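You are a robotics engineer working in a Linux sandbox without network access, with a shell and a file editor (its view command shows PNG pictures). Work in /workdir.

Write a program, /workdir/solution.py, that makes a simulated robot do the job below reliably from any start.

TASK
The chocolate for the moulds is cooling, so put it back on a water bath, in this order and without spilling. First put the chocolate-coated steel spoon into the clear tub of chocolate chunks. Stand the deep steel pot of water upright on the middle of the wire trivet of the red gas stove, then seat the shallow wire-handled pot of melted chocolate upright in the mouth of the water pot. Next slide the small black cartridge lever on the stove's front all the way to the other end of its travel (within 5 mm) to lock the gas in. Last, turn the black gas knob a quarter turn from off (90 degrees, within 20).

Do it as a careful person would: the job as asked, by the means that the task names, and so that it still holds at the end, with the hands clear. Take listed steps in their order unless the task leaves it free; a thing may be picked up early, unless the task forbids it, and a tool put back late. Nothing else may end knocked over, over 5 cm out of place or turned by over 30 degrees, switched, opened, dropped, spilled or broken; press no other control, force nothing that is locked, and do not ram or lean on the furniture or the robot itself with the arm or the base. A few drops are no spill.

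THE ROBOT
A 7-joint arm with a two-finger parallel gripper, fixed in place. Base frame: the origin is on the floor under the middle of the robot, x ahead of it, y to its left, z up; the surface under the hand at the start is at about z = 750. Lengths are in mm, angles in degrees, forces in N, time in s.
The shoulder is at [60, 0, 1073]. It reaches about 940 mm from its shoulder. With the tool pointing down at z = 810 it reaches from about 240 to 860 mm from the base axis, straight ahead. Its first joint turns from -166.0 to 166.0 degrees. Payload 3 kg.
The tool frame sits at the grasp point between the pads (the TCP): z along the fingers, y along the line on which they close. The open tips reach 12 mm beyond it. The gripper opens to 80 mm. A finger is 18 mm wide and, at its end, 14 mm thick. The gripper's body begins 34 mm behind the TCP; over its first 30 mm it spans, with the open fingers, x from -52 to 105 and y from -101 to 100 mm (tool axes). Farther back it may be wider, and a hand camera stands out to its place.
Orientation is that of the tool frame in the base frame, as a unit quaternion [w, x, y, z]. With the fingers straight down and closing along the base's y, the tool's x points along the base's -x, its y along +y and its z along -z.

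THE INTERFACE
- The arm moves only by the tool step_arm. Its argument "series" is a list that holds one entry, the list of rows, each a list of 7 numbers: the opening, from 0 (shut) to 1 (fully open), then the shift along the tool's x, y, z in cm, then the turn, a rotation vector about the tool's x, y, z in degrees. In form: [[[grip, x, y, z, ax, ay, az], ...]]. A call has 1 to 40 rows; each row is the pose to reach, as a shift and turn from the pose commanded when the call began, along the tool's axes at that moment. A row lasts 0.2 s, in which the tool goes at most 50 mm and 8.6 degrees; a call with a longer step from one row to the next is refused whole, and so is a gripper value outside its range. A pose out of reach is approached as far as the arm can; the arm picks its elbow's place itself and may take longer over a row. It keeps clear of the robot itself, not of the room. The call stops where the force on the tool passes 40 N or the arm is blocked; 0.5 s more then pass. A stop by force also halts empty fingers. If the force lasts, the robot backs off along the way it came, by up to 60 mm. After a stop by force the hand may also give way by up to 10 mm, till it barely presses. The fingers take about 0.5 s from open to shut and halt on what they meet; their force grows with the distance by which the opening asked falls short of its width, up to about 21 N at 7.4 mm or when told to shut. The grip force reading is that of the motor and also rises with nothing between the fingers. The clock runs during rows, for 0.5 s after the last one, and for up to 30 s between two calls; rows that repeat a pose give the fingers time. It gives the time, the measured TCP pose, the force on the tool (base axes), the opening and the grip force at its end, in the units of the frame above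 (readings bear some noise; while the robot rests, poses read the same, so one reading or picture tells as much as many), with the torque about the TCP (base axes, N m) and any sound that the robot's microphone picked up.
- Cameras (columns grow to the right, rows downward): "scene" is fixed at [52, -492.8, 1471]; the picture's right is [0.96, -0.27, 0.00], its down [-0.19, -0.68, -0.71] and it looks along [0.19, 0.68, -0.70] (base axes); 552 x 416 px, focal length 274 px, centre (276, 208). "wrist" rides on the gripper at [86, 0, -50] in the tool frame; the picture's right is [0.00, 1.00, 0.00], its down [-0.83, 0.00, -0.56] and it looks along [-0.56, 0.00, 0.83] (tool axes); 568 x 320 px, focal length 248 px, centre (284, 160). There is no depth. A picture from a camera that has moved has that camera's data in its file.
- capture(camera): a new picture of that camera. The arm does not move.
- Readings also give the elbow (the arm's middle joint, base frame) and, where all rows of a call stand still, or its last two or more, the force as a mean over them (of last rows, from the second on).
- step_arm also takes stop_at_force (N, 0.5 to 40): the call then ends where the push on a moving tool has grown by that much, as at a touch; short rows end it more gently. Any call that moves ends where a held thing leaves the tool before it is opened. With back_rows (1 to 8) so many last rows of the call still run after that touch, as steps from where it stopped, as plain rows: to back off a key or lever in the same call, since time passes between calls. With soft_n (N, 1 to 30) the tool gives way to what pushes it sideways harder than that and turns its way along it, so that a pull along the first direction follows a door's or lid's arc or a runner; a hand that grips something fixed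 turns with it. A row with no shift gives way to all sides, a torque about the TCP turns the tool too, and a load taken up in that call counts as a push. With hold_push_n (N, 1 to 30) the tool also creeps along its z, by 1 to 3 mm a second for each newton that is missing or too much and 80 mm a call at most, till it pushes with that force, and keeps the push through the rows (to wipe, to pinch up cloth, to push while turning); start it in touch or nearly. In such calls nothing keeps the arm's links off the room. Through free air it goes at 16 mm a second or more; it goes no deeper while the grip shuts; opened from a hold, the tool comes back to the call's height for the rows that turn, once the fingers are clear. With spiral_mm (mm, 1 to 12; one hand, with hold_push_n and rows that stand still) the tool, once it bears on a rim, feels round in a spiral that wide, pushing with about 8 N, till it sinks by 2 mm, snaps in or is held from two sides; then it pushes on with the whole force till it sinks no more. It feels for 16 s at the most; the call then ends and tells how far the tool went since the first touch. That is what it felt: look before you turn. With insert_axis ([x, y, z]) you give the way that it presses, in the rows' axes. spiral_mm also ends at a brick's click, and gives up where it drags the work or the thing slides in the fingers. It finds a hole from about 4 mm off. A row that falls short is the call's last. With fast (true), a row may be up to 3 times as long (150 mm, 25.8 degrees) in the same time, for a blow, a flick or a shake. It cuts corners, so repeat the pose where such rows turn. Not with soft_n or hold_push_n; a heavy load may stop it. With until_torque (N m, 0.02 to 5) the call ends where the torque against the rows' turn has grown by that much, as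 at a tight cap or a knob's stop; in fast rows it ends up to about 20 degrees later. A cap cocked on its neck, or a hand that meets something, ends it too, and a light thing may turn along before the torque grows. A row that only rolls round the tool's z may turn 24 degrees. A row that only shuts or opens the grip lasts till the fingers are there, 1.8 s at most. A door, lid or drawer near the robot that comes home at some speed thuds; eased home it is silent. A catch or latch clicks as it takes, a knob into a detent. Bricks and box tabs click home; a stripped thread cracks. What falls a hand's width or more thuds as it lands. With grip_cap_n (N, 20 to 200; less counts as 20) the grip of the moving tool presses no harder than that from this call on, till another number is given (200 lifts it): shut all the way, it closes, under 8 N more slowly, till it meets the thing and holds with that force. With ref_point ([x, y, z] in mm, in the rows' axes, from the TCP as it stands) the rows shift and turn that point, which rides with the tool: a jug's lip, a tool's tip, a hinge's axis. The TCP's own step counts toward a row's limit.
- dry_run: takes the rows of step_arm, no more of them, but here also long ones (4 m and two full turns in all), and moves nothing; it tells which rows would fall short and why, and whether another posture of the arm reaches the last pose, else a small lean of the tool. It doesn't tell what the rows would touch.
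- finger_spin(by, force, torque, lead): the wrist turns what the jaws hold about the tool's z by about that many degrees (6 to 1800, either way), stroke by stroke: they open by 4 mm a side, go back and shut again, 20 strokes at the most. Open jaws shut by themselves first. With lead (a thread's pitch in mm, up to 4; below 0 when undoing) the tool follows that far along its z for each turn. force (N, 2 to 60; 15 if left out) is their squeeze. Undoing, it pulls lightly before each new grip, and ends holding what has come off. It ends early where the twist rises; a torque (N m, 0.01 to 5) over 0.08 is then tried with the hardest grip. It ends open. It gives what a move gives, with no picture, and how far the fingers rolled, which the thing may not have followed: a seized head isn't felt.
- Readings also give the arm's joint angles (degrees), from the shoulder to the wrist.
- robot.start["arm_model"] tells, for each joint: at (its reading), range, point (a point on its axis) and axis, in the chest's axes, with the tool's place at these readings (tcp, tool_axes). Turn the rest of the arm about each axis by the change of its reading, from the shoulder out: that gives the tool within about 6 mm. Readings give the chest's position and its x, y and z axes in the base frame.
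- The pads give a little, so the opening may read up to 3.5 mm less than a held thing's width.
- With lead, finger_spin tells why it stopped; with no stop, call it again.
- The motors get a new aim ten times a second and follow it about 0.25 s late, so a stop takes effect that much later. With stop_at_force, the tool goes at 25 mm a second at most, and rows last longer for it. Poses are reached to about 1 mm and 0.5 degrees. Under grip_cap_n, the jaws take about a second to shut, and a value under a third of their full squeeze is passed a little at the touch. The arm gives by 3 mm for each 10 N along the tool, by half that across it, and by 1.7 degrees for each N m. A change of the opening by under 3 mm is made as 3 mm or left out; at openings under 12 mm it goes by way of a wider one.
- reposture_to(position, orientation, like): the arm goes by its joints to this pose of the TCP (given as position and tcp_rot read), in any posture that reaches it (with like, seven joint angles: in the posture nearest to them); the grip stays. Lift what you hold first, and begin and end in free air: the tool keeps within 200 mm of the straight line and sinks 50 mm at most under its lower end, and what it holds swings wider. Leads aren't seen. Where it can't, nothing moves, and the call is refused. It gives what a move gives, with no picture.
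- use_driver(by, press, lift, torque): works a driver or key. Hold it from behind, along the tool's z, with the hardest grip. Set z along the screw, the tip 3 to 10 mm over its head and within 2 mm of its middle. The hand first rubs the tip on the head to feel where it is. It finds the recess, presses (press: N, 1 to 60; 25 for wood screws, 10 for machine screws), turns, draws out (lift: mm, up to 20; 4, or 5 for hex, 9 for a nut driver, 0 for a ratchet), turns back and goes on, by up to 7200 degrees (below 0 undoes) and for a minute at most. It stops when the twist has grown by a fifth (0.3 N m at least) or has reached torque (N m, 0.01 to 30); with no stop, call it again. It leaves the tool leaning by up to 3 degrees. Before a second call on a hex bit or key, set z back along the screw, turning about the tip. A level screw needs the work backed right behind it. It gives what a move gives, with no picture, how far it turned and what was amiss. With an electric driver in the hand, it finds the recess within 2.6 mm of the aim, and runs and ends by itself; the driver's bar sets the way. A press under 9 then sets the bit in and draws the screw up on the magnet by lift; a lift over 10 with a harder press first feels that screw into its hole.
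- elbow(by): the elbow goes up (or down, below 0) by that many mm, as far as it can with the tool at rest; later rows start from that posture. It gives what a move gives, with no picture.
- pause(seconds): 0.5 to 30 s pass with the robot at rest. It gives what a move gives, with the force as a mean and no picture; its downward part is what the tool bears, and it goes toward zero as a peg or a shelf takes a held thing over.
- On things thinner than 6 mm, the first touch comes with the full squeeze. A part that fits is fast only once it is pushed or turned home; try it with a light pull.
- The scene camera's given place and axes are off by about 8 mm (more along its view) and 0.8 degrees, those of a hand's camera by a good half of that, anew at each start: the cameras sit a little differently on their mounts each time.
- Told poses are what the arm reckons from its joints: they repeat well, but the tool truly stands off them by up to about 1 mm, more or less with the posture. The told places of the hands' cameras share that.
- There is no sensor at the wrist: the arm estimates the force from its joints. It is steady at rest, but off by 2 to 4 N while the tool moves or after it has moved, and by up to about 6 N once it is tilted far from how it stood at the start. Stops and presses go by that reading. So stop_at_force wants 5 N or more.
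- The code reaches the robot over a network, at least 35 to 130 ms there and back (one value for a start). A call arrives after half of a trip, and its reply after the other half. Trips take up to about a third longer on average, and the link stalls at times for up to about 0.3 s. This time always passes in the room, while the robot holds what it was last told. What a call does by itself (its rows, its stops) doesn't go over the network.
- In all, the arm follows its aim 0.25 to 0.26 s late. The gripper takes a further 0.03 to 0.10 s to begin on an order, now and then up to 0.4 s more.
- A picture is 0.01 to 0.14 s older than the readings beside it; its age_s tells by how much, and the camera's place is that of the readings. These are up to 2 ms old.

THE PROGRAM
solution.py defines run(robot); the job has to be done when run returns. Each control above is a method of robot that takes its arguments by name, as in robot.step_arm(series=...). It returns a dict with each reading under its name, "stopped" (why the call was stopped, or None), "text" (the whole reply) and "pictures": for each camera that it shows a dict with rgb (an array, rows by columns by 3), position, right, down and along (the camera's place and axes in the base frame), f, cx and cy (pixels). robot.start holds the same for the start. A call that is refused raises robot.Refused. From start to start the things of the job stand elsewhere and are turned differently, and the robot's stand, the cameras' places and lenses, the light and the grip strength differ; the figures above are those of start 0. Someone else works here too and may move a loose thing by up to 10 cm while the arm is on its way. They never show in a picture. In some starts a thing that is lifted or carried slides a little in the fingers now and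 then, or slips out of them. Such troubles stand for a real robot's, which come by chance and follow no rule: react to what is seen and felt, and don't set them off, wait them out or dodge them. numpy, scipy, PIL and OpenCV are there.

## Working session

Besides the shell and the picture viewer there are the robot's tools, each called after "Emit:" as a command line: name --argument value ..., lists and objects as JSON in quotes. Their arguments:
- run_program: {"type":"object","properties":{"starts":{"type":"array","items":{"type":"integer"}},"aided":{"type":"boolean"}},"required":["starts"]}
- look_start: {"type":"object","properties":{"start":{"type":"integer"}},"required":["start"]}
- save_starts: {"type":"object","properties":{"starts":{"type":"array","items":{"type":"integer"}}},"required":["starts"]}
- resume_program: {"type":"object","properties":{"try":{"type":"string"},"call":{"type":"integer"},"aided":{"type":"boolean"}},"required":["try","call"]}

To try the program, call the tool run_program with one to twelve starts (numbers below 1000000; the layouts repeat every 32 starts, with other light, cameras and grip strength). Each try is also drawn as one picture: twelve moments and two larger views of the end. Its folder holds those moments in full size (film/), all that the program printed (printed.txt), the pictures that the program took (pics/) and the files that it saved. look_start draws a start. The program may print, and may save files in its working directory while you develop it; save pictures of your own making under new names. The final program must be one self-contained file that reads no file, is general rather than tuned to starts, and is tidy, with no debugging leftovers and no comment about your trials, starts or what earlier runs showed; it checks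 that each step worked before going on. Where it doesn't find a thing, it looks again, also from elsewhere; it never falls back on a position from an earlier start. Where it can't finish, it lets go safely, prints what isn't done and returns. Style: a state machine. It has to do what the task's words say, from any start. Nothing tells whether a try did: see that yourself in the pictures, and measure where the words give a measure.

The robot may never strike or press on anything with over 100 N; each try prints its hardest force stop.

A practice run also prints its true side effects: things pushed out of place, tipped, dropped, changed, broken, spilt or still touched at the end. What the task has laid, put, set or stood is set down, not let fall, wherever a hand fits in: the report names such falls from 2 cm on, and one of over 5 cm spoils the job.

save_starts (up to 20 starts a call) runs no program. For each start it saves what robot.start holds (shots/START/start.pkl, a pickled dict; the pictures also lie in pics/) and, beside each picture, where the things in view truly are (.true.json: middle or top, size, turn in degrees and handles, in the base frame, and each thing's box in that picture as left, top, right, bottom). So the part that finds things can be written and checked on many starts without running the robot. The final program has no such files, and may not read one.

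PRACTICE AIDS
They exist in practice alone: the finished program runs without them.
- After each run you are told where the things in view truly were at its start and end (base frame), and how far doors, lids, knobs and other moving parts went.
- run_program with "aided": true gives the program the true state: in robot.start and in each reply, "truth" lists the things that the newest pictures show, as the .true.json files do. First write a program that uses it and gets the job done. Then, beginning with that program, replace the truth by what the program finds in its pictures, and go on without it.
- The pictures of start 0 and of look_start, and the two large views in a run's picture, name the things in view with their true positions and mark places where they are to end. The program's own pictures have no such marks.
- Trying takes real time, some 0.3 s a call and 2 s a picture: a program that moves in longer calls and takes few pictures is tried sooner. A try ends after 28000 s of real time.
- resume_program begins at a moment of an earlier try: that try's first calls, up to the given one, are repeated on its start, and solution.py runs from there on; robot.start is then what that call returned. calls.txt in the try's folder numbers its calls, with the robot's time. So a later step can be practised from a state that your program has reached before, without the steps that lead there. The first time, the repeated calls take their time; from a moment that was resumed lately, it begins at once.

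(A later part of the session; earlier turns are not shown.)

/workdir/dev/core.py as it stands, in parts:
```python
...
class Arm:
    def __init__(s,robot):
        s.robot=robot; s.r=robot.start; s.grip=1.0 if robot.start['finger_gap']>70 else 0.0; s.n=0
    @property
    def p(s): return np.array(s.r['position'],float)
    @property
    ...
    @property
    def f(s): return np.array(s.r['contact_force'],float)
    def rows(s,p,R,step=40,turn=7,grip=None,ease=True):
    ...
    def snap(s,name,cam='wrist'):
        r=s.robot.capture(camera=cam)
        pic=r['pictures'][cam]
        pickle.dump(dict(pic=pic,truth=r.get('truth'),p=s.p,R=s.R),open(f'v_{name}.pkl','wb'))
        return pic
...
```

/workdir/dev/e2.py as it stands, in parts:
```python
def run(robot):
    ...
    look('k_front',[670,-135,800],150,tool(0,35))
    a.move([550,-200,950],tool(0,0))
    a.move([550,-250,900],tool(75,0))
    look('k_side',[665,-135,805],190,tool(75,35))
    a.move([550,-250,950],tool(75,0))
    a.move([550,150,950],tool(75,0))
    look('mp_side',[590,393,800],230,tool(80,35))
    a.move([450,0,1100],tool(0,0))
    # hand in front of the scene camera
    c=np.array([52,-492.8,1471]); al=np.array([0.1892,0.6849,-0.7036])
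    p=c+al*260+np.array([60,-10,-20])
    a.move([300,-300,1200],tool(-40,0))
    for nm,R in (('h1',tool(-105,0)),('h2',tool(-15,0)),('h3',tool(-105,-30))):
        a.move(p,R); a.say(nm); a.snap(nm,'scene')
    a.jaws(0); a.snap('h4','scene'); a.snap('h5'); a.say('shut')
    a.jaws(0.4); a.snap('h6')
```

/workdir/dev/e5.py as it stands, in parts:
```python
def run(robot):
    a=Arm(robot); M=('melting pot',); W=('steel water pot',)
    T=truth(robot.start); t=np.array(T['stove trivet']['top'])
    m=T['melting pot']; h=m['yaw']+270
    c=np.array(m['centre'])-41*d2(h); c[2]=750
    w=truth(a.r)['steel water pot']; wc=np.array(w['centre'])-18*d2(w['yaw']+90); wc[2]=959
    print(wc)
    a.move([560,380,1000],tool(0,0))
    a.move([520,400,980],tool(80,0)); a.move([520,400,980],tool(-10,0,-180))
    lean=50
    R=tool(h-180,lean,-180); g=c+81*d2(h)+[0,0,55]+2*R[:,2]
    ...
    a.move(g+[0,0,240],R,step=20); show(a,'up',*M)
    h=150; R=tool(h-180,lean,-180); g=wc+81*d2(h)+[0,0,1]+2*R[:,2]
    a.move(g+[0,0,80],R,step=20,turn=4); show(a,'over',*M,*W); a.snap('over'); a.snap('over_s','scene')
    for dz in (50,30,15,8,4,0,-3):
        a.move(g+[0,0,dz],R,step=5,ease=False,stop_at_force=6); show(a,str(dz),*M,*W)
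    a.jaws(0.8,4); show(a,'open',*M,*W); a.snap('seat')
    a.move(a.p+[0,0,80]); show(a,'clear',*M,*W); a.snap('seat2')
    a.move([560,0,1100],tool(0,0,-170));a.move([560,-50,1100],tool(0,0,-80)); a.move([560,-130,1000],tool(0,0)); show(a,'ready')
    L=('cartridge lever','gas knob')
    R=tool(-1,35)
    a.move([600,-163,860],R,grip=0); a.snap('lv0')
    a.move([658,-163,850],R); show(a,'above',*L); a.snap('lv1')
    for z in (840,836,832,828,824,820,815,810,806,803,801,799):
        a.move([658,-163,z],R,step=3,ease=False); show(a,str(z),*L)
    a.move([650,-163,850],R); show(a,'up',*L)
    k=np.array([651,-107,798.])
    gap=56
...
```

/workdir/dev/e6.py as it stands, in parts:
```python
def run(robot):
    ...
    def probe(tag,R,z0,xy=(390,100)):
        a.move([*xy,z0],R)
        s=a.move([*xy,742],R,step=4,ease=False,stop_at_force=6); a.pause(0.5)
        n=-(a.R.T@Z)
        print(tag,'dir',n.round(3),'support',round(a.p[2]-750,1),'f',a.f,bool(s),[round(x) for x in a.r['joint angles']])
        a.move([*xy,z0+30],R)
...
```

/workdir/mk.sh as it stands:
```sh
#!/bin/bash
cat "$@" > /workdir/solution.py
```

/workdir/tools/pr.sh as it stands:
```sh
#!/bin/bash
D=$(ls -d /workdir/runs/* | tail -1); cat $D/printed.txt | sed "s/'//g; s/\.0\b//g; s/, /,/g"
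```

View /workdir/runs/009_start0/film.png

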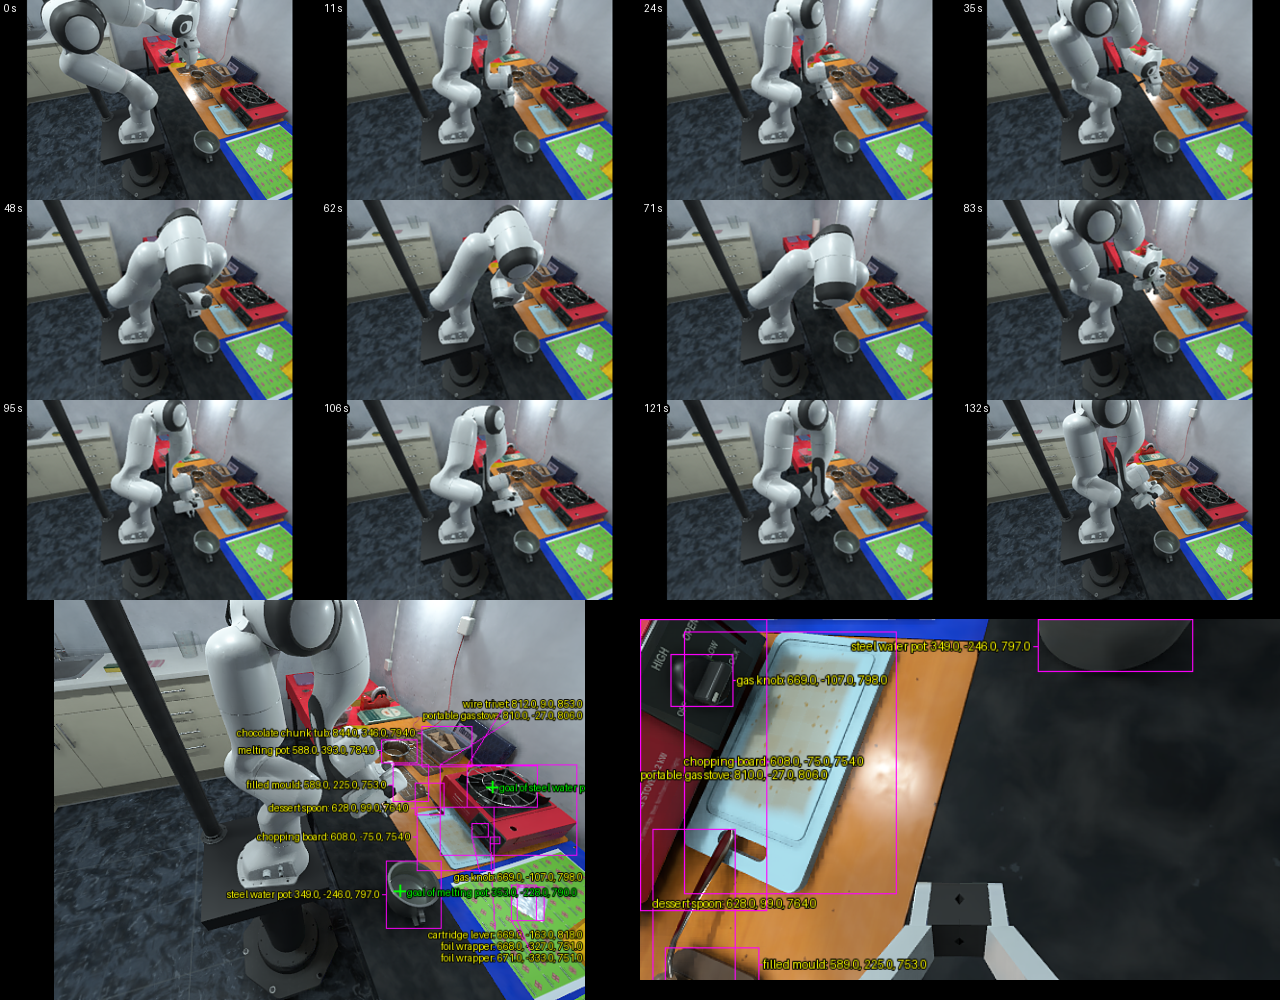

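```bash
cd /workdir && cat > dev/aided.py <<'E'
import numpy as np, cv2, pickle
from scipy.spatial.transform import Rotation
X,Y,Z=np.eye(3)
TABLE=750.; SHOULDER=np.array([60.,0,1073])
DOWN=np.diag([-1.,1.,-1.])
def rot(axis,deg): return Rotation.from_rotvec(np.asarray(axis,float)*np.radians(deg)).as_matrix()
def way(deg): return np.array([np.cos(np.radians(deg)),np.sin(np.radians(deg)),0])
def wrap(d): return (d+180)%360-180
def bearing(p): return np.degrees(np.arctan2(p[1]-SHOULDER[1],p[0]-SHOULDER[0]))
def at(p,z): return np.array([p[0],p[1],z],float)
def tool(heading,lean=0,toward=None):
    toward=heading if toward is None else toward
    return rot(way(toward-90),lean)@rot(Z,heading)@DOWN
def split(p,R):
    z=R[:,2]; ax=np.cross(-Z,z); n=np.linalg.norm(ax)
    tilt=ax/n*np.arctan2(n,-z[2]) if n>1e-9 else np.zeros(3)
    f=-(Rotation.from_rotvec(-tilt).as_matrix()@R)[:,0]
    b=bearing(p-207*z)+45
    return tilt,b+wrap(np.degrees(np.arctan2(f[1],f[0]))-b)
CAM_P=np.array([86.,0,-50]); CAM_A=np.array([-0.5625,0,0.8269])
def view(target,dist,R): return np.asarray(target,float)-R@(CAM_A*dist+CAM_P)
def stretch(p,R):
    d=p-207*R[:,2]-SHOULDER; a=d@R[:,2]
    return np.hypot(a,np.linalg.norm(d-a*R[:,2])-88)
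class Arm:
    def __init__(s,robot):
        s.robot=robot; s.r=robot.start; s.grip=robot.start['finger_gap']/80; s.T={}; s.n=0; s.held=None; s.note(robot.start)
    def note(s,r):
        s.r=r
        for t in r.get('truth') or []:
            n=t['name']; o=s.T.get(n)
            if o and n in('dessert spoon','chocolate chunk tub','steel water pot','melting pot','stove trivet') and n!=s.held:
                k='centre' if 'centre' in t else 'top'
                if np.linalg.norm(np.subtract(t[k],o[k]))>6: print('MOVED',n,o[k],o['yaw'],'->',t[k],t['yaw'],'t',r['clock'],'tcp',r['position'])
            s.T[n]=t
        if r['stopped'] and 'as much as' not in r['stopped']: print('STOP',r['clock'],r['stopped'],r['position'],r['contact_force'])
    @property
    def p(s): return np.array(s.r['position'],float)
    @property
    def R(s):
        w,x,y,z=s.r['tcp_rot']; return Rotation.from_quat([x,y,z,w]).as_matrix()
    def send(s,poses,**kw):
        p0,R0=s.p,s.R
        rows=[[float(s.grip),*map(float,R0.T@(p-p0)/10),*map(float,np.degrees(Rotation.from_matrix(R0.T@R).as_rotvec()))] for p,R in poses]
        s.note(s.robot.step_arm(series=[rows],**kw)); return s.r['stopped']
    def move(s,p,R=None,step=45,turn=7.5,gap=None):
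        if R is None: R=s.R
        if gap is not None: s.grip=gap/80
        p=np.asarray(p,float); p0=s.p; t0,h0=split(p0,s.R); t1,h1=split(p,R)
        ang=np.hypot(h1-h0,np.degrees(np.linalg.norm(t1-t0)))*1.1
        n=max(1,int(np.ceil(1.571*max(np.linalg.norm(p-p0)/step,ang/turn))))
        legs=max(int(np.ceil(n/40)),int(np.ceil(ang/165)),1); n=int(np.ceil(n/legs))
        for k in range(legs):
            u=(k+(1-np.cos(np.pi*np.arange(1,n+1)/n))/2)/legs
            if s.send([(p0+(p-p0)*v,Rotation.from_rotvec(t0+(t1-t0)*v).as_matrix()@tool(h0+(h1-h0)*v)) for v in u]): break
        if np.linalg.norm(s.p-p)>4: print('SHORT',p.round(),s.p,s.r['joint angles'])
        return s.r['stopped']
    def feel(s,p,R=None,step=3,force=6):
        if R is None: R=s.R
        p=np.asarray(p,float); p0=s.p; n=min(40,max(1,int(np.ceil(np.linalg.norm(p-p0)/step))))
        return s.send([(p0+(p-p0)*(i+1)/n,R) for i in range(n)],stop_at_force=force)
    def jaws(s,gap,n=3):
        s.grip=gap/80; s.send([(s.p,s.R)]*n)
    def travel(s,p,R,level=1000,**kw):
        if s.p[2]<level-5: s.move(at(s.p,level),**kw)
        s.move(at(p,max(p[2],level)),R,**kw)
        if p[2]<level: s.move(p,R,**kw)
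    def look(s,name):
        r=s.robot.capture(camera='wrist'); s.note(r); s.n+=1
        pickle.dump(dict(pic=r['pictures']['wrist'],T=dict(s.T),p=s.p,R=s.R,gap=r['finger_gap']),open(f'v_{s.n:02d}_{name}.pkl','wb'))
    def show(s,tag,*names):
        r=s.r
        t=f"{tag:9s} t {r['clock']} p {r['position']} f {r['contact_force']} gap {r['finger_gap']} gf {r['gripper_force']} q {[round(x) for x in r['joint angles']]}{' TOUCH' if r['stopped'] else ''}"
        for n in names:
            o=s.T.get(n); t+=' | '+str(o and [o[k] for k in o if k in('centre','top','yaw','tilt','now')])
        print(t.replace('.0,',',').replace('.0]',']').replace(', ',','))
SP,TB,WP,MP='dessert spoon','chocolate chunk tub','steel water pot','melting pot'
def spoon(a): t=a.T[SP]; return np.array(t['centre']),t['yaw']+180
def tub(a): t=a.T[TB]; return at(t['centre'],838),t['yaw']+180
def water(a): t=a.T[WP]; h=t['yaw']+90; return np.array(t['centre'])-18*way(h)+[0,0,47],h
def melt(a): t=a.T[MP]; h=t['yaw']+270; return np.array(t['centre'])-41*way(h)+[0,0,22],h
def trivet(a): return np.array(a.T['stove trivet']['top'])
def settle(a,find,hover,name,**kw):
    for i in range(4):
        o=find(a); p,R=hover(*o)
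        a.move(p,R,**kw); a.look(name); n=find(a)
        if np.linalg.norm(n[0]-o[0])<5: return n
def do_spoon(a):
    c,h=tub(a); b=bearing(c); R=tool(b,5); a.travel(view(c,290,R),R); a.look('tub')
    c,h=spoon(a); R=tool(0,-15); a.travel(view(c,260,R),R); a.look('spoon')
    def grasp(c,h):
        R=tool(h,28,h-90); return at(c-20*way(h),774.5)-3*R[:,2]*[1,1,0],R
    def hover(c,h):
        p,R=grasp(c,h); return p+[0,0,95]-35*way(h),R
    a.move(a.p+[0,0,30],gap=80)
    c,h=settle(a,spoon,hover,'spoon_hover')
    p,R=grasp(c,h); a.move(p+[0,0,60],R,gap=26); a.move(p+[0,0,20],R,step=15); a.feel(p,R,step=2.5); a.show('sp down',SP)
    a.held=SP; a.jaws(0,4); a.show('sp shut',SP); a.look('spoon_grip')
    a.move(a.p+[0,0,40],step=10); a.move(at(a.p,930),step=25); a.show('sp up',SP); a.look('spoon_held')
    def release(c,h):
        d=h-21; p=c-6*way(h-90)-18*way(d)+[0,0,10]
        for extra in range(0,16,2):
            R=rot(way(bearing(p)-90),extra)@tool(d,28,d-90)
            if stretch(p+[0,0,20],R)<705: break
        print('extra',extra,stretch(p,R)); return p,R
    def hover(c,h):
        p,R=release(c,h); return p+[0,0,100]-30*way(h),R
    c,h=settle(a,tub,hover,'tub_hover',step=35)
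    p,R=release(c,h); a.move(p+[0,0,25],R,step=20); a.show('tub over',SP); a.feel(p-[0,0,5],R,step=2,force=5); a.show('tub down',SP)
    a.jaws(22,4); a.show('tub open',SP,'long chocolate shard'); a.move(a.p+[0,0,60],step=12); a.show('tub up',SP); a.held=None
    c,h=tub(a); b=bearing(c); R=tool(b,5); a.move(view(c,260,R),R,gap=80); a.look('tub_after'); a.show('spoon end',SP,TB)
def do_water(a):
    t=trivet(a); R=tool(bearing(t),0); a.travel(view(t,260,R),R); a.look('trivet')
    c,h=water(a); b=bearing(c); R=tool(b,-20); a.travel(view(c,240,R),R); a.look('water')
    def grasp(c,h):
        b=bearing(c); hd=b+(h-b+90)%180-90
        side=1 if wrap(hd-b)<0 else -1
        return c+57.5*way(hd+90*side)-[0,0,20],tool(hd),side
    def hover(c,h):
        p,R,side=grasp(c,h); return c+[0,0,85],R
    c,h=settle(a,water,hover,'water_hover')
    p,R,side=grasp(c,h); a.move(p+[0,0,45],R,gap=44); a.feel(p,R,step=5,force=10); a.show('wp down',WP)
    a.held=WP; a.jaws(0,5); a.show('wp shut',WP); a.look('water_grip')
    a.move(p+[0,0,30],step=6); a.show('wp lift',WP)
    a.move(p+[0,0,150],R,step=18); a.show('wp up',WP); a.look('water_held')
    t=trivet(a); b=bearing(t); R=tool(b+90*side,4,b); p=t-54*way(b)+[0,0,74]
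    a.move(p+[0,0,35],R,step=24,turn=5); a.show('wp over',WP); a.look('trivet_hover')
    a.feel(p-[0,0,12],R,step=3,force=6); a.show('wp set',WP)
    a.jaws(44,4); a.move(a.p+[0,0,70],step=15); a.show('wp end',WP,'stove trivet'); a.held=None
    c,h=water(a); R=tool(b,10); a.move(view(c,230,R),R,gap=80); a.look('water_after')
def do_melt(a):
    c,h=melt(a); R=tool(bearing(c)/2,-10); a.move(at(view(c,280,R),1080),R); a.move(view(c,280,R),R); a.look('melt')
    def grasp(c,h,lean=36):
        R=tool(h,lean,h+180); return c+84*way(h)+2*R[:,2]-[0,0,.5],R
    def hover(c,h):
        p,R=grasp(c,h); return p+[0,0,100],R
    c,h=settle(a,melt,hover,'melt_hover')
    p,R=grasp(c,h); a.move(p+[0,0,30],R,gap=62,step=25); a.feel(p,R,step=4,force=8); a.show('mp down',MP)
    a.held=MP; a.jaws(0,5); a.show('mp shut',MP); a.look('melt_grip')
    p,R=grasp(c,h,39); a.move(p+[0,0,30],R,step=6); a.show('mp lift',MP)
    a.move(p+[0,0,100],R,step=15); a.look('melt_held')
    w,_=water(a); p,R=grasp(w+[0,0,9],150,39)
    a.move(at(p+[-130,90,0],1035),R,step=22,turn=4); a.show('mp mid',MP); a.look('melt_mid')
    a.move(at(p,1035),R,step=22,turn=4); a.show('mp over',MP,WP); a.look('melt_over')
    a.move(p+[0,0,40],R,step=10); a.feel(p-[0,0,5],R,step=2.5,force=5); a.show('mp set',MP,WP)
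    a.jaws(62,4); a.show('mp open',MP); a.move(a.p+[0,0,90],step=15); a.held=None; a.look('melt_after'); a.show('mp end',MP,WP)
def do_controls(a):
    L=('cartridge lever','gas knob')
    k=np.array(a.T[L[1]]['pivot']); R=tool(-1,35)
    a.move(at(a.p-[150,0,0],1080)); a.move(at(k-[130,28,0],1000),tool(0,0)); 
    Rt=tool(-1,-25); a.move(view(k+[-10,-28,10],210,Rt),Rt); a.look('panel_top')
    a.move(at(k-[110,28,0],900),tool(0,0)); a.move(k+[-70,-28,58],R,gap=80); a.look('panel'); a.show('panel')
    l=at(a.T[L[0]]['centre'],818)
    a.move(l+[-11,0,32],R,gap=0); a.look('lever_over'); a.feel(l+[-11,0,-20],R,step=4,force=14); a.show('lever',*L)
    a.move(l+[-15,0,30],R); a.move(k+[-70,-28,58],R,gap=80); a.look('panel_locked')
    gap=56; k=k-[27,0,0]
    def tip(phi):
        f=np.radians(phi); return k+[0,gap/2-13*np.cos(f)-4.5*np.sin(f),15-13*np.sin(f)+4.5*np.cos(f)]
    a.move(tip(0)+[0,0,20],R,gap=gap); a.send([(tip(0)+[0,0,z],R) for z in (15,10,5)]+[(tip(f),R) for f in range(0,81,8)],stop_at_force=15); a.show('knob',*L)
    a.move(k+[0,0,2],R,step=5); a.jaws(0,5); a.show('pinch',*L); a.jaws(40,3)
    a.move(k+[-43,-28,58],R); a.jaws(80); a.look('panel_done'); a.move(k+[-150,0,200],tool(0,0)); a.show('end',*L)
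def run(robot):
    a=Arm(robot)
    print('scene cam',robot.start['pictures']['scene']['position'])
    for b in (-30,25):
        a.move(at(SHOULDER+280*way(b),1150),tool(b,-4),gap=80); a.look('survey')
    do_spoon(a); do_water(a); do_melt(a); do_controls(a)
E
./mk.sh dev/aided.py
```

```text
(no output)
```

Emit:
run_program --starts '[0]' --aided true

```text
start 0: the program crashed; ended at 3 s after 2 calls; force stops 0; side effects: none; picture: runs/010_start0/film.png
truly, at the start (base frame, mm): dessert spoon middle [628.0, 99.0, 764.0], turned -89.0 degrees; chocolate chunk tub middle [844.0, 346.0, 794.0], turned -84.0 degrees; steel water pot middle [349.0, -246.0, 797.0], turned 167.0 degrees; stove trivet top [806.0, 1.0, 865.0], turned -90.0 degrees; melting pot middle [588.0, 393.0, 784.0], turned -100.0 degrees; water bath top [353.0, -228.0, 790.0], turned -171.0 degrees; cartridge lever middle [669.0, -163.0, 818.0], slid to 0.0 (shut 0.0, open 34.0); gas knob middle [669.0, -107.0, 798.0], turned to 0.0 degrees (shut 0.0, open 170.0); filled mould middle [589.0, 225.0, 753.0], turned 2.0 degrees
truly, at the end (base frame, mm): dessert spoon middle [628.0, 99.0, 764.0], turned -89.0 degrees; chocolate chunk tub middle [844.0, 346.0, 794.0], turned -84.0 degrees; steel water pot middle [349.0, -246.0, 797.0], turned 167.0 degrees; stove trivet top [806.0, 1.0, 865.0], turned -90.0 degrees; melting pot middle [588.0, 393.0, 784.0], turned -100.0 degrees; water bath top [353.0, -228.0, 790.0], turned -171.0 degrees; cartridge lever middle [669.0, -163.0, 818.0], slid to 0.0 (shut 0.0, open 34.0); gas knob middle [669.0, -107.0, 798.0], turned to 0.0 degrees (shut 0.0, open 170.0)
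truly, parts that move: cartridge lever slides from 0 (shut) to 34 (open) mm: 0 at the start, 0 to 0 on the way, 0 at the end; gas knob turns from 0 (shut) to 170 (open) degrees: 0 at the start, 0 to 0 on the way, 0 at the end
scene cam [  52.  -492.8 1471. ]
Traceback (most recent call last):
  File "solution.py", line 166, in run
    a.move(at(SHOULDER+280*way(b),1150),tool(b,-4),gap=80); a.look('survey')
                                                            ~~~~~~^^^^^^^^^^
  File "solution.py", line 70, in look
    pickle.dump(dict(pic=r['pictures']['wrist'],T=dict(s.T),p=s.p,R=s.R,gap=r['finger_gap']),open(f'v_{s.n:02d}_{name}.pkl','wb'))
                                                              ^^^
  File "solution.py", line 38, in p
    def p(s): return np.array(s.r['position'],float)
                              ~~~^^^^^^^^^^^^
KeyError: 'position'
```

```bash
cd /workdir; tools/pr.sh | cut -c1-190 | head -22
```

```text
scene cam [  52.  -492.8 1471. ]
Traceback (most recent call last):
  File "solution.py",line 166,in run
    a.move(at(SHOULDER+280*way(b),1150),tool(b,-4),gap=80); a.look(survey)
                                                            ~~~~~~^^^^^^^^^^
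  File "solution.py",line 70,in look
    pickle.dump(dict(pic=r[pictures][wrist],T=dict(s.T),p=s.p,R=s.R,gap=r[finger_gap]),open(fv_{s.n:02d}_{name}.pkl,wb))
                                                              ^^^
  File "solution.py",line 38,in p
    def p(s): return np.array(s.r[position],float)
                              ~~~^^^^^^^^^^^^
KeyError: position
```

```bash
cd /workdir && ls && cat mk.sh tools/pr.sh tools/mont.py tools/geo.py && cat dev/aided.py
```

```text
dev
mk.sh
pics
runs
shots
solution.py
start0
tmp
tools
#!/bin/bash
cat "$@" > /workdir/solution.py
#!/bin/bash
D=$(ls -d /workdir/runs/* | tail -1); cat $D/printed.txt | sed "s/'//g; s/\.0\b//g; s/, /,/g"
import sys,pickle,cv2,numpy as np,glob
def load(f):
    if f.endswith('.pkl'):
        return pickle.load(open(f,'rb'))['pic']['rgb'][:,:,::-1].copy()
    return cv2.imread(f)
def mont(files,out,cols=2,scale=1.5,flip=True):
    ims=[]
    for f in files:
        im=load(f) if isinstance(f,str) else f
        if flip: im=im[::-1,::-1].copy()
        im=cv2.resize(im,None,fx=scale,fy=scale,interpolation=cv2.INTER_CUBIC)
        if isinstance(f,str): cv2.putText(im,f.split('/')[-1][:-4],(5,15),0,0.5,(0,255,255),1)
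        ims.append(im)
    h=max(i.shape[0] for i in ims); w=max(i.shape[1] for i in ims)
    ims=[cv2.copyMakeBorder(i,0,h-i.shape[0],0,w-i.shape[1],0) for i in ims]
    while len(ims)%cols: ims.append(np.zeros_like(ims[0]))
    cv2.imwrite(out,np.vstack([np.hstack(ims[i:i+cols]) for i in range(0,len(ims),cols)]))
if __name__=='__main__':
    mont(sys.argv[5:],sys.argv[1],int(sys.argv[2]),float(sys.argv[3]),int(sys.argv[4]))
import pickle,numpy as np,cv2,json
def L(f):
    if f.endswith('.png'):
        d=json.load(open(f[:-4]+'.json')); d={k:(np.array(v) if isinstance(v,list) else v) for k,v in d.items()}
        d['rgb']=cv2.imread(f)[:,:,::-1].copy(); return d
    return pickle.load(open(f,'rb'))['pic']
def proj(p,P):
    d=np.asarray(P,float)-p['position']; z=d@p['along']
    return np.stack([p['cx']+p['f']*(d@p['right'])/z,p['cy']+p['f']*(d@p['down'])/z],-1)
def ray(p,u,v): return p['along']+(u-p['cx'])/p['f']*p['right']+(v-p['cy'])/p['f']*p['down']
def ortho(p,o,eu,ev,w,h,res,grid=10):
    """picture on plane o+u*eu+v*ev, u in [-w,w] to the right, v in [-h,h] upward"""
    u=np.arange(-w,w,res); v=np.arange(h,-h,-res)
    U,V=np.meshgrid(u,v)
    P=np.asarray(o,float)+U[...,None]*np.asarray(eu,float)+V[...,None]*np.asarray(ev,float)
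    q=(proj(p,P)-0.5).astype(np.float32)
    im=cv2.remap(p['rgb'][:,:,::-1].copy(),q[...,0],q[...,1],cv2.INTER_CUBIC)
    if grid:
        for a in np.arange(-(w//grid)*grid,w,grid):
            for b in np.arange(-(h//grid)*grid,h,grid):
                c=(0,0,255) if (a==0 or b==0) else ((255,255,0) if a%50==0 or b%50==0 else (0,255,0))
                cv2.circle(im,(int(round((a+w)/res)),int(round((h-b)/res))),1,c,-1)
    return im
import numpy as np, cv2, pickle
from scipy.spatial.transform import Rotation
X,Y,Z=np.eye(3)
TABLE=750.; SHOULDER=np.array([60.,0,1073])
DOWN=np.diag([-1.,1.,-1.])
def rot(axis,deg): return Rotation.from_rotvec(np.asarray(axis,float)*np.radians(deg)).as_matrix()
def way(deg): return np.array([np.cos(np.radians(deg)),np.sin(np.radians(deg)),0])
def wrap(d): return (d+180)%360-180
def bearing(p): return np.degrees(np.arctan2(p[1]-SHOULDER[1],p[0]-SHOULDER[0]))
def at(p,z): return np.array([p[0],p[1],z],float)
def tool(heading,lean=0,toward=None):
    toward=heading if toward is None else toward
    return rot(way(toward-90),lean)@rot(Z,heading)@DOWN
def split(p,R):
    z=R[:,2]; ax=np.cross(-Z,z); n=np.linalg.norm(ax)
    tilt=ax/n*np.arctan2(n,-z[2]) if n>1e-9 else np.zeros(3)
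    f=-(Rotation.from_rotvec(-tilt).as_matrix()@R)[:,0]
    b=bearing(p-207*z)+45
    return tilt,b+wrap(np.degrees(np.arctan2(f[1],f[0]))-b)
CAM_P=np.array([86.,0,-50]); CAM_A=np.array([-0.5625,0,0.8269])
def view(target,dist,R): return np.asarray(target,float)-R@(CAM_A*dist+CAM_P)
def stretch(p,R):
    d=p-207*R[:,2]-SHOULDER; a=d@R[:,2]
    return np.hypot(a,np.linalg.norm(d-a*R[:,2])-88)
class Arm:
    def __init__(s,robot):
        s.robot=robot; s.r=robot.start; s.grip=robot.start['finger_gap']/80; s.T={}; s.n=0; s.held=None; s.note(robot.start)
    def note(s,r):
        s.r=r
        for t in r.get('truth') or []:
            n=t['name']; o=s.T.get(n)
            if o and n in('dessert spoon','chocolate chunk tub','steel water pot','melting pot','stove trivet') and n!=s.held:
                k='centre' if 'centre' in t else 'top'
                if np.linalg.norm(np.subtract(t[k],o[k]))>6: print('MOVED',n,o[k],o['yaw'],'->',t[k],t['yaw'],'t',r['clock'],'tcp',r['position'])
            s.T[n]=t
        if r['stopped'] and 'as much as' not in r['stopped']: print('STOP',r['clock'],r['stopped'],r['position'],r['contact_force'])
    @property
    def p(s): return np.array(s.r['position'],float)
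    @property
    def R(s):
        w,x,y,z=s.r['tcp_rot']; return Rotation.from_quat([x,y,z,w]).as_matrix()
    def send(s,poses,**kw):
        p0,R0=s.p,s.R
        rows=[[float(s.grip),*map(float,R0.T@(p-p0)/10),*map(float,np.degrees(Rotation.from_matrix(R0.T@R).as_rotvec()))] for p,R in poses]
        s.note(s.robot.step_arm(series=[rows],**kw)); return s.r['stopped']
    def move(s,p,R=None,step=45,turn=7.5,gap=None):
        if R is None: R=s.R
        if gap is not None: s.grip=gap/80
        p=np.asarray(p,float); p0=s.p; t0,h0=split(p0,s.R); t1,h1=split(p,R)
        ang=np.hypot(h1-h0,np.degrees(np.linalg.norm(t1-t0)))*1.1
        n=max(1,int(np.ceil(1.571*max(np.linalg.norm(p-p0)/step,ang/turn))))
        legs=max(int(np.ceil(n/40)),int(np.ceil(ang/165)),1); n=int(np.ceil(n/legs))
        for k in range(legs):
            u=(k+(1-np.cos(np.pi*np.arange(1,n+1)/n))/2)/legs
            if s.send([(p0+(p-p0)*v,Rotation.from_rotvec(t0+(t1-t0)*v).as_matrix()@tool(h0+(h1-h0)*v)) for v in u]): break
        if np.linalg.norm(s.p-p)>4: print('SHORT',p.round(),s.p,s.r['joint angles'])
        return s.r['stopped']
    def feel(s,p,R=None,step=3,force=6):
        if R is None: R=s.R
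        p=np.asarray(p,float); p0=s.p; n=min(40,max(1,int(np.ceil(np.linalg.norm(p-p0)/step))))
        return s.send([(p0+(p-p0)*(i+1)/n,R) for i in range(n)],stop_at_force=force)
    def jaws(s,gap,n=3):
        s.grip=gap/80; s.send([(s.p,s.R)]*n)
    def travel(s,p,R,level=1000,**kw):
        if s.p[2]<level-5: s.move(at(s.p,level),**kw)
        s.move(at(p,max(p[2],level)),R,**kw)
        if p[2]<level: s.move(p,R,**kw)
    def look(s,name):
        r=s.robot.capture(camera='wrist'); s.note(r); s.n+=1
        pickle.dump(dict(pic=r['pictures']['wrist'],T=dict(s.T),p=s.p,R=s.R,gap=r['finger_gap']),open(f'v_{s.n:02d}_{name}.pkl','wb'))
    def show(s,tag,*names):
        r=s.r
        t=f"{tag:9s} t {r['clock']} p {r['position']} f {r['contact_force']} gap {r['finger_gap']} gf {r['gripper_force']} q {[round(x) for x in r['joint angles']]}{' TOUCH' if r['stopped'] else ''}"
        for n in names:
            o=s.T.get(n); t+=' | '+str(o and [o[k] for k in o if k in('centre','top','yaw','tilt','now')])
        print(t.replace('.0,',',').replace('.0]',']').replace(', ',','))
SP,TB,WP,MP='dessert spoon','chocolate chunk tub','steel water pot','melting pot'
def spoon(a): t=a.T[SP]; return np.array(t['centre']),t['yaw']+180
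def tub(a): t=a.T[TB]; return at(t['centre'],838),t['yaw']+180
def water(a): t=a.T[WP]; h=t['yaw']+90; return np.array(t['centre'])-18*way(h)+[0,0,47],h
def melt(a): t=a.T[MP]; h=t['yaw']+270; return np.array(t['centre'])-41*way(h)+[0,0,22],h
def trivet(a): return np.array(a.T['stove trivet']['top'])
def settle(a,find,hover,name,**kw):
    for i in range(4):
        o=find(a); p,R=hover(*o)
        a.move(p,R,**kw); a.look(name); n=find(a)
        if np.linalg.norm(n[0]-o[0])<5: return n
def do_spoon(a):
    c,h=tub(a); b=bearing(c); R=tool(b,5); a.travel(view(c,290,R),R); a.look('tub')
    c,h=spoon(a); R=tool(0,-15); a.travel(view(c,260,R),R); a.look('spoon')
    def grasp(c,h):
        R=tool(h,28,h-90); return at(c-20*way(h),774.5)-3*R[:,2]*[1,1,0],R
    def hover(c,h):
        p,R=grasp(c,h); return p+[0,0,95]-35*way(h),R
    a.move(a.p+[0,0,30],gap=80)
    c,h=settle(a,spoon,hover,'spoon_hover')
    p,R=grasp(c,h); a.move(p+[0,0,60],R,gap=26); a.move(p+[0,0,20],R,step=15); a.feel(p,R,step=2.5); a.show('sp down',SP)
    a.held=SP; a.jaws(0,4); a.show('sp shut',SP); a.look('spoon_grip')
    a.move(a.p+[0,0,40],step=10); a.move(at(a.p,930),step=25); a.show('sp up',SP); a.look('spoon_held')
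    def release(c,h):
        d=h-21; p=c-6*way(h-90)-18*way(d)+[0,0,10]
        for extra in range(0,16,2):
            R=rot(way(bearing(p)-90),extra)@tool(d,28,d-90)
            if stretch(p+[0,0,20],R)<705: break
        print('extra',extra,stretch(p,R)); return p,R
    def hover(c,h):
        p,R=release(c,h); return p+[0,0,100]-30*way(h),R
    c,h=settle(a,tub,hover,'tub_hover',step=35)
    p,R=release(c,h); a.move(p+[0,0,25],R,step=20); a.show('tub over',SP); a.feel(p-[0,0,5],R,step=2,force=5); a.show('tub down',SP)
    a.jaws(22,4); a.show('tub open',SP,'long chocolate shard'); a.move(a.p+[0,0,60],step=12); a.show('tub up',SP); a.held=None
    c,h=tub(a); b=bearing(c); R=tool(b,5); a.move(view(c,260,R),R,gap=80); a.look('tub_after'); a.show('spoon end',SP,TB)
def do_water(a):
    t=trivet(a); R=tool(bearing(t),0); a.travel(view(t,260,R),R); a.look('trivet')
    c,h=water(a); b=bearing(c); R=tool(b,-20); a.travel(view(c,240,R),R); a.look('water')
    def grasp(c,h):
        b=bearing(c); hd=b+(h-b+90)%180-90
        side=1 if wrap(hd-b)<0 else -1
        return c+57.5*way(hd+90*side)-[0,0,20],tool(hd),side
    def hover(c,h):
        p,R,side=grasp(c,h); return c+[0,0,85],R
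    c,h=settle(a,water,hover,'water_hover')
    p,R,side=grasp(c,h); a.move(p+[0,0,45],R,gap=44); a.feel(p,R,step=5,force=10); a.show('wp down',WP)
    a.held=WP; a.jaws(0,5); a.show('wp shut',WP); a.look('water_grip')
    a.move(p+[0,0,30],step=6); a.show('wp lift',WP)
    a.move(p+[0,0,150],R,step=18); a.show('wp up',WP); a.look('water_held')
    t=trivet(a); b=bearing(t); R=tool(b+90*side,4,b); p=t-54*way(b)+[0,0,74]
    a.move(p+[0,0,35],R,step=24,turn=5); a.show('wp over',WP); a.look('trivet_hover')
    a.feel(p-[0,0,12],R,step=3,force=6); a.show('wp set',WP)
    a.jaws(44,4); a.move(a.p+[0,0,70],step=15); a.show('wp end',WP,'stove trivet'); a.held=None
    c,h=water(a); R=tool(b,10); a.move(view(c,230,R),R,gap=80); a.look('water_after')
def do_melt(a):
    c,h=melt(a); R=tool(bearing(c)/2,-10); a.move(at(view(c,280,R),1080),R); a.move(view(c,280,R),R); a.look('melt')
    def grasp(c,h,lean=36):
        R=tool(h,lean,h+180); return c+84*way(h)+2*R[:,2]-[0,0,.5],R
    def hover(c,h):
        p,R=grasp(c,h); return p+[0,0,100],R
    c,h=settle(a,melt,hover,'melt_hover')
    p,R=grasp(c,h); a.move(p+[0,0,30],R,gap=62,step=25); a.feel(p,R,step=4,force=8); a.show('mp down',MP)
    a.held=MP; a.jaws(0,5); a.show('mp shut',MP); a.look('melt_grip')
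    p,R=grasp(c,h,39); a.move(p+[0,0,30],R,step=6); a.show('mp lift',MP)
    a.move(p+[0,0,100],R,step=15); a.look('melt_held')
    w,_=water(a); p,R=grasp(w+[0,0,9],150,39)
    a.move(at(p+[-130,90,0],1035),R,step=22,turn=4); a.show('mp mid',MP); a.look('melt_mid')
    a.move(at(p,1035),R,step=22,turn=4); a.show('mp over',MP,WP); a.look('melt_over')
    a.move(p+[0,0,40],R,step=10); a.feel(p-[0,0,5],R,step=2.5,force=5); a.show('mp set',MP,WP)
    a.jaws(62,4); a.show('mp open',MP); a.move(a.p+[0,0,90],step=15); a.held=None; a.look('melt_after'); a.show('mp end',MP,WP)
def do_controls(a):
    L=('cartridge lever','gas knob')
    k=np.array(a.T[L[1]]['pivot']); R=tool(-1,35)
    a.move(at(a.p-[150,0,0],1080)); a.move(at(k-[130,28,0],1000),tool(0,0)); 
    Rt=tool(-1,-25); a.move(view(k+[-10,-28,10],210,Rt),Rt); a.look('panel_top')
    a.move(at(k-[110,28,0],900),tool(0,0)); a.move(k+[-70,-28,58],R,gap=80); a.look('panel'); a.show('panel')
    l=at(a.T[L[0]]['centre'],818)
    a.move(l+[-11,0,32],R,gap=0); a.look('lever_over'); a.feel(l+[-11,0,-20],R,step=4,force=14); a.show('lever',*L)
    a.move(l+[-15,0,30],R); a.move(k+[-70,-28,58],R,gap=80); a.look('panel_locked')
    gap=56; k=k-[27,0,0]
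    def tip(phi):
        f=np.radians(phi); return k+[0,gap/2-13*np.cos(f)-4.5*np.sin(f),15-13*np.sin(f)+4.5*np.cos(f)]
    a.move(tip(0)+[0,0,20],R,gap=gap); a.send([(tip(0)+[0,0,z],R) for z in (15,10,5)]+[(tip(f),R) for f in range(0,81,8)],stop_at_force=15); a.show('knob',*L)
    a.move(k+[0,0,2],R,step=5); a.jaws(0,5); a.show('pinch',*L); a.jaws(40,3)
    a.move(k+[-43,-28,58],R); a.jaws(80); a.look('panel_done'); a.move(k+[-150,0,200],tool(0,0)); a.show('end',*L)
def run(robot):
    a=Arm(robot)
    print('scene cam',robot.start['pictures']['scene']['position'])
    for b in (-30,25):
        a.move(at(SHOULDER+280*way(b),1150),tool(b,-4),gap=80); a.look('survey')
    do_spoon(a); do_water(a); do_melt(a); do_controls(a)
```

```bash
cd /workdir && cat shots/0/pics/*true.json | head -150; ls runs; ls shots/0 shots/0/pics
```

```text
{"time_s": 0.0, "things": [{"name": "dessert spoon", "centre": [628.0, 99.0, 764.0], "size": [175.0, 37.0, 16.0], "yaw": -89.0, "tilt": 1, "foot_top_z": [755.0, 774.0], "box": [375, 190, 405, 223]}, {"name": "chocolate chunk tub", "centre": [844.0, 346.0, 794.0], "size": [190.0, 138.0, 88.0], "yaw": -84.0, "tilt": 0, "foot_top_z": [750.0, 838.0], "box": [382, 131, 434, 173]}, {"name": "steel water pot", "centre": [349.0, -246.0, 797.0], "size": [117.0, 153.0, 94.0], "yaw": 167.0, "tilt": 0, "foot_top_z": [750.0, 844.0], "box": [345, 271, 402, 341]}, {"name": "stove trivet", "top": [806.0, 1.0, 865.0], "size": [130.0, 130.0], "yaw": -90.0}, {"name": "melting pot", "centre": [588.0, 393.0, 784.0], "size": [131.0, 268.0, 69.0], "yaw": -100.0, "tilt": 0, "foot_top_z": [750.0, 819.0], "box": [315, 145, 377, 169]}, {"name": "water bath", "top": [353.0, -228.0, 790.0], "size": [80.0, 80.0], "yaw": -171.0}, {"name": "cartridge lever", "centre":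 [669.0, -163.0, 818.0], "handles": [[664.0, -163.0, 818.0]], "moves": "slides", "axis": [0.0, 0.0, -1.0], "now": 0.0, "shut_open": [0.0, 34.0], "box": [453, 246, 463, 253]}, {"name": "gas knob", "centre": [669.0, -107.0, 798.0], "handles": [[660.0, -107.0, 798.0]], "moves": "turns", "axis": [1.0, -0.02, 0.0], "pivot": [678.0, -107.0, 798.0], "now": 0.0, "shut_open": [0.0, 170.0], "box": [434, 232, 451, 246]}, {"name": "filled mould", "centre": [589.0, 225.0, 753.0], "size": [107.0, 224.0, 7.0], "yaw": 2.0, "tilt": 0, "foot_top_z": [750.0, 757.0], "box": [340, 171, 389, 209]}]}{"time_s": 0.0, "things": [{"name": "dessert spoon", "centre": [628.0, 99.0, 764.0], "size": [175.0, 37.0, 16.0], "yaw": -89.0, "tilt": 1, "foot_top_z": [755.0, 774.0], "box": [221, 194, 306, 209]}, {"name": "chocolate chunk tub", "centre": [844.0, 346.0, 794.0], "size": [190.0, 138.0, 88.0], "yaw": -84.0, "tilt": 0, "foot_top_z": [750.0, 838.0], "box": [329, 247, 411, 310]}, {"name": "steel water pot", "centre": [349.0, -246.0, 797.0], "size": [117.0, 153.0, 94.0], "yaw": 167.0, "tilt": 0, "foot_top_z": [750.0, 844.0], "box": [0, 16, 74, 124]}, {"name": "stove trivet", "top": [806.0, 1.0, 865.0], "size": [130.0, 130.0], "yaw": -90.0}, {"name": "melting pot", "centre": [588.0, 393.0, 784.0], "size": [131.0, 268.0, 69.0], "yaw": -100.0, "tilt": 0, "foot_top_z": [750.0, 819.0], "box": [375, 143, 471, 245]}, {"name": "water bath", "top": [353.0, -228.0, 790.0], "size": [80.0, 80.0], "yaw": -171.0}, {"name": "cartridge lever", "centre": [669.0, -163.0, 818.0], "handles": [[664.0, -163.0, 818.0]], "moves": "slides", "axis": [0.0, 0.0, -1.0], "now": 0.0, "shut_open": [0.0, 34.0], "box": [121, 230, 134, 241]}, {"name": "gas knob", "centre": [669.0, -107.0, 798.0], "handles": [[660.0, -107.0, 798.0]], "moves":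 "turns", "axis": [1.0, -0.02, 0.0], "pivot": [678.0, -107.0, 798.0], "now": 0.0, "shut_open": [0.0, 170.0], "box": [149, 220, 173, 233]}, {"name": "filled mould", "centre": [589.0, 225.0, 753.0], "size": [107.0, 224.0, 7.0], "yaw": 2.0, "tilt": 0, "foot_top_z": [750.0, 757.0], "box": [268, 161, 382, 205]}]}002_start1
004_start0
005_start0
006_start0
007_start0
008_start0
009_start0
010_start0
shots/0:
pics
start.pkl

shots/0/pics:
000_scene.json
000_scene.png
000_scene.true.json
000_wrist.json
000_wrist.png
000_wrist.true.json
```

```bash
cd /workdir && python3 - <<'E'
import re
s=open('dev/aided.py').read()
s=s.replace("""    def note(s,r):
        s.r=r
""","""    def note(s,r):
        if 'position' in r: s.r=r
""").replace("t',r['clock'],'tcp',r['position'])","t',s.r['clock'],'tcp',s.r['position'])").replace("gap=r['finger_gap'])","gap=s.r['finger_gap'])")
open('dev/aided.py','w').write(s)
E
./mk.sh dev/aided.py; python3 tools/mont.py tmp/a.png 2 1.6 0 start0/pics/000_scene.png start0/pics/000_wrist.png
```

```text
(no output)
```

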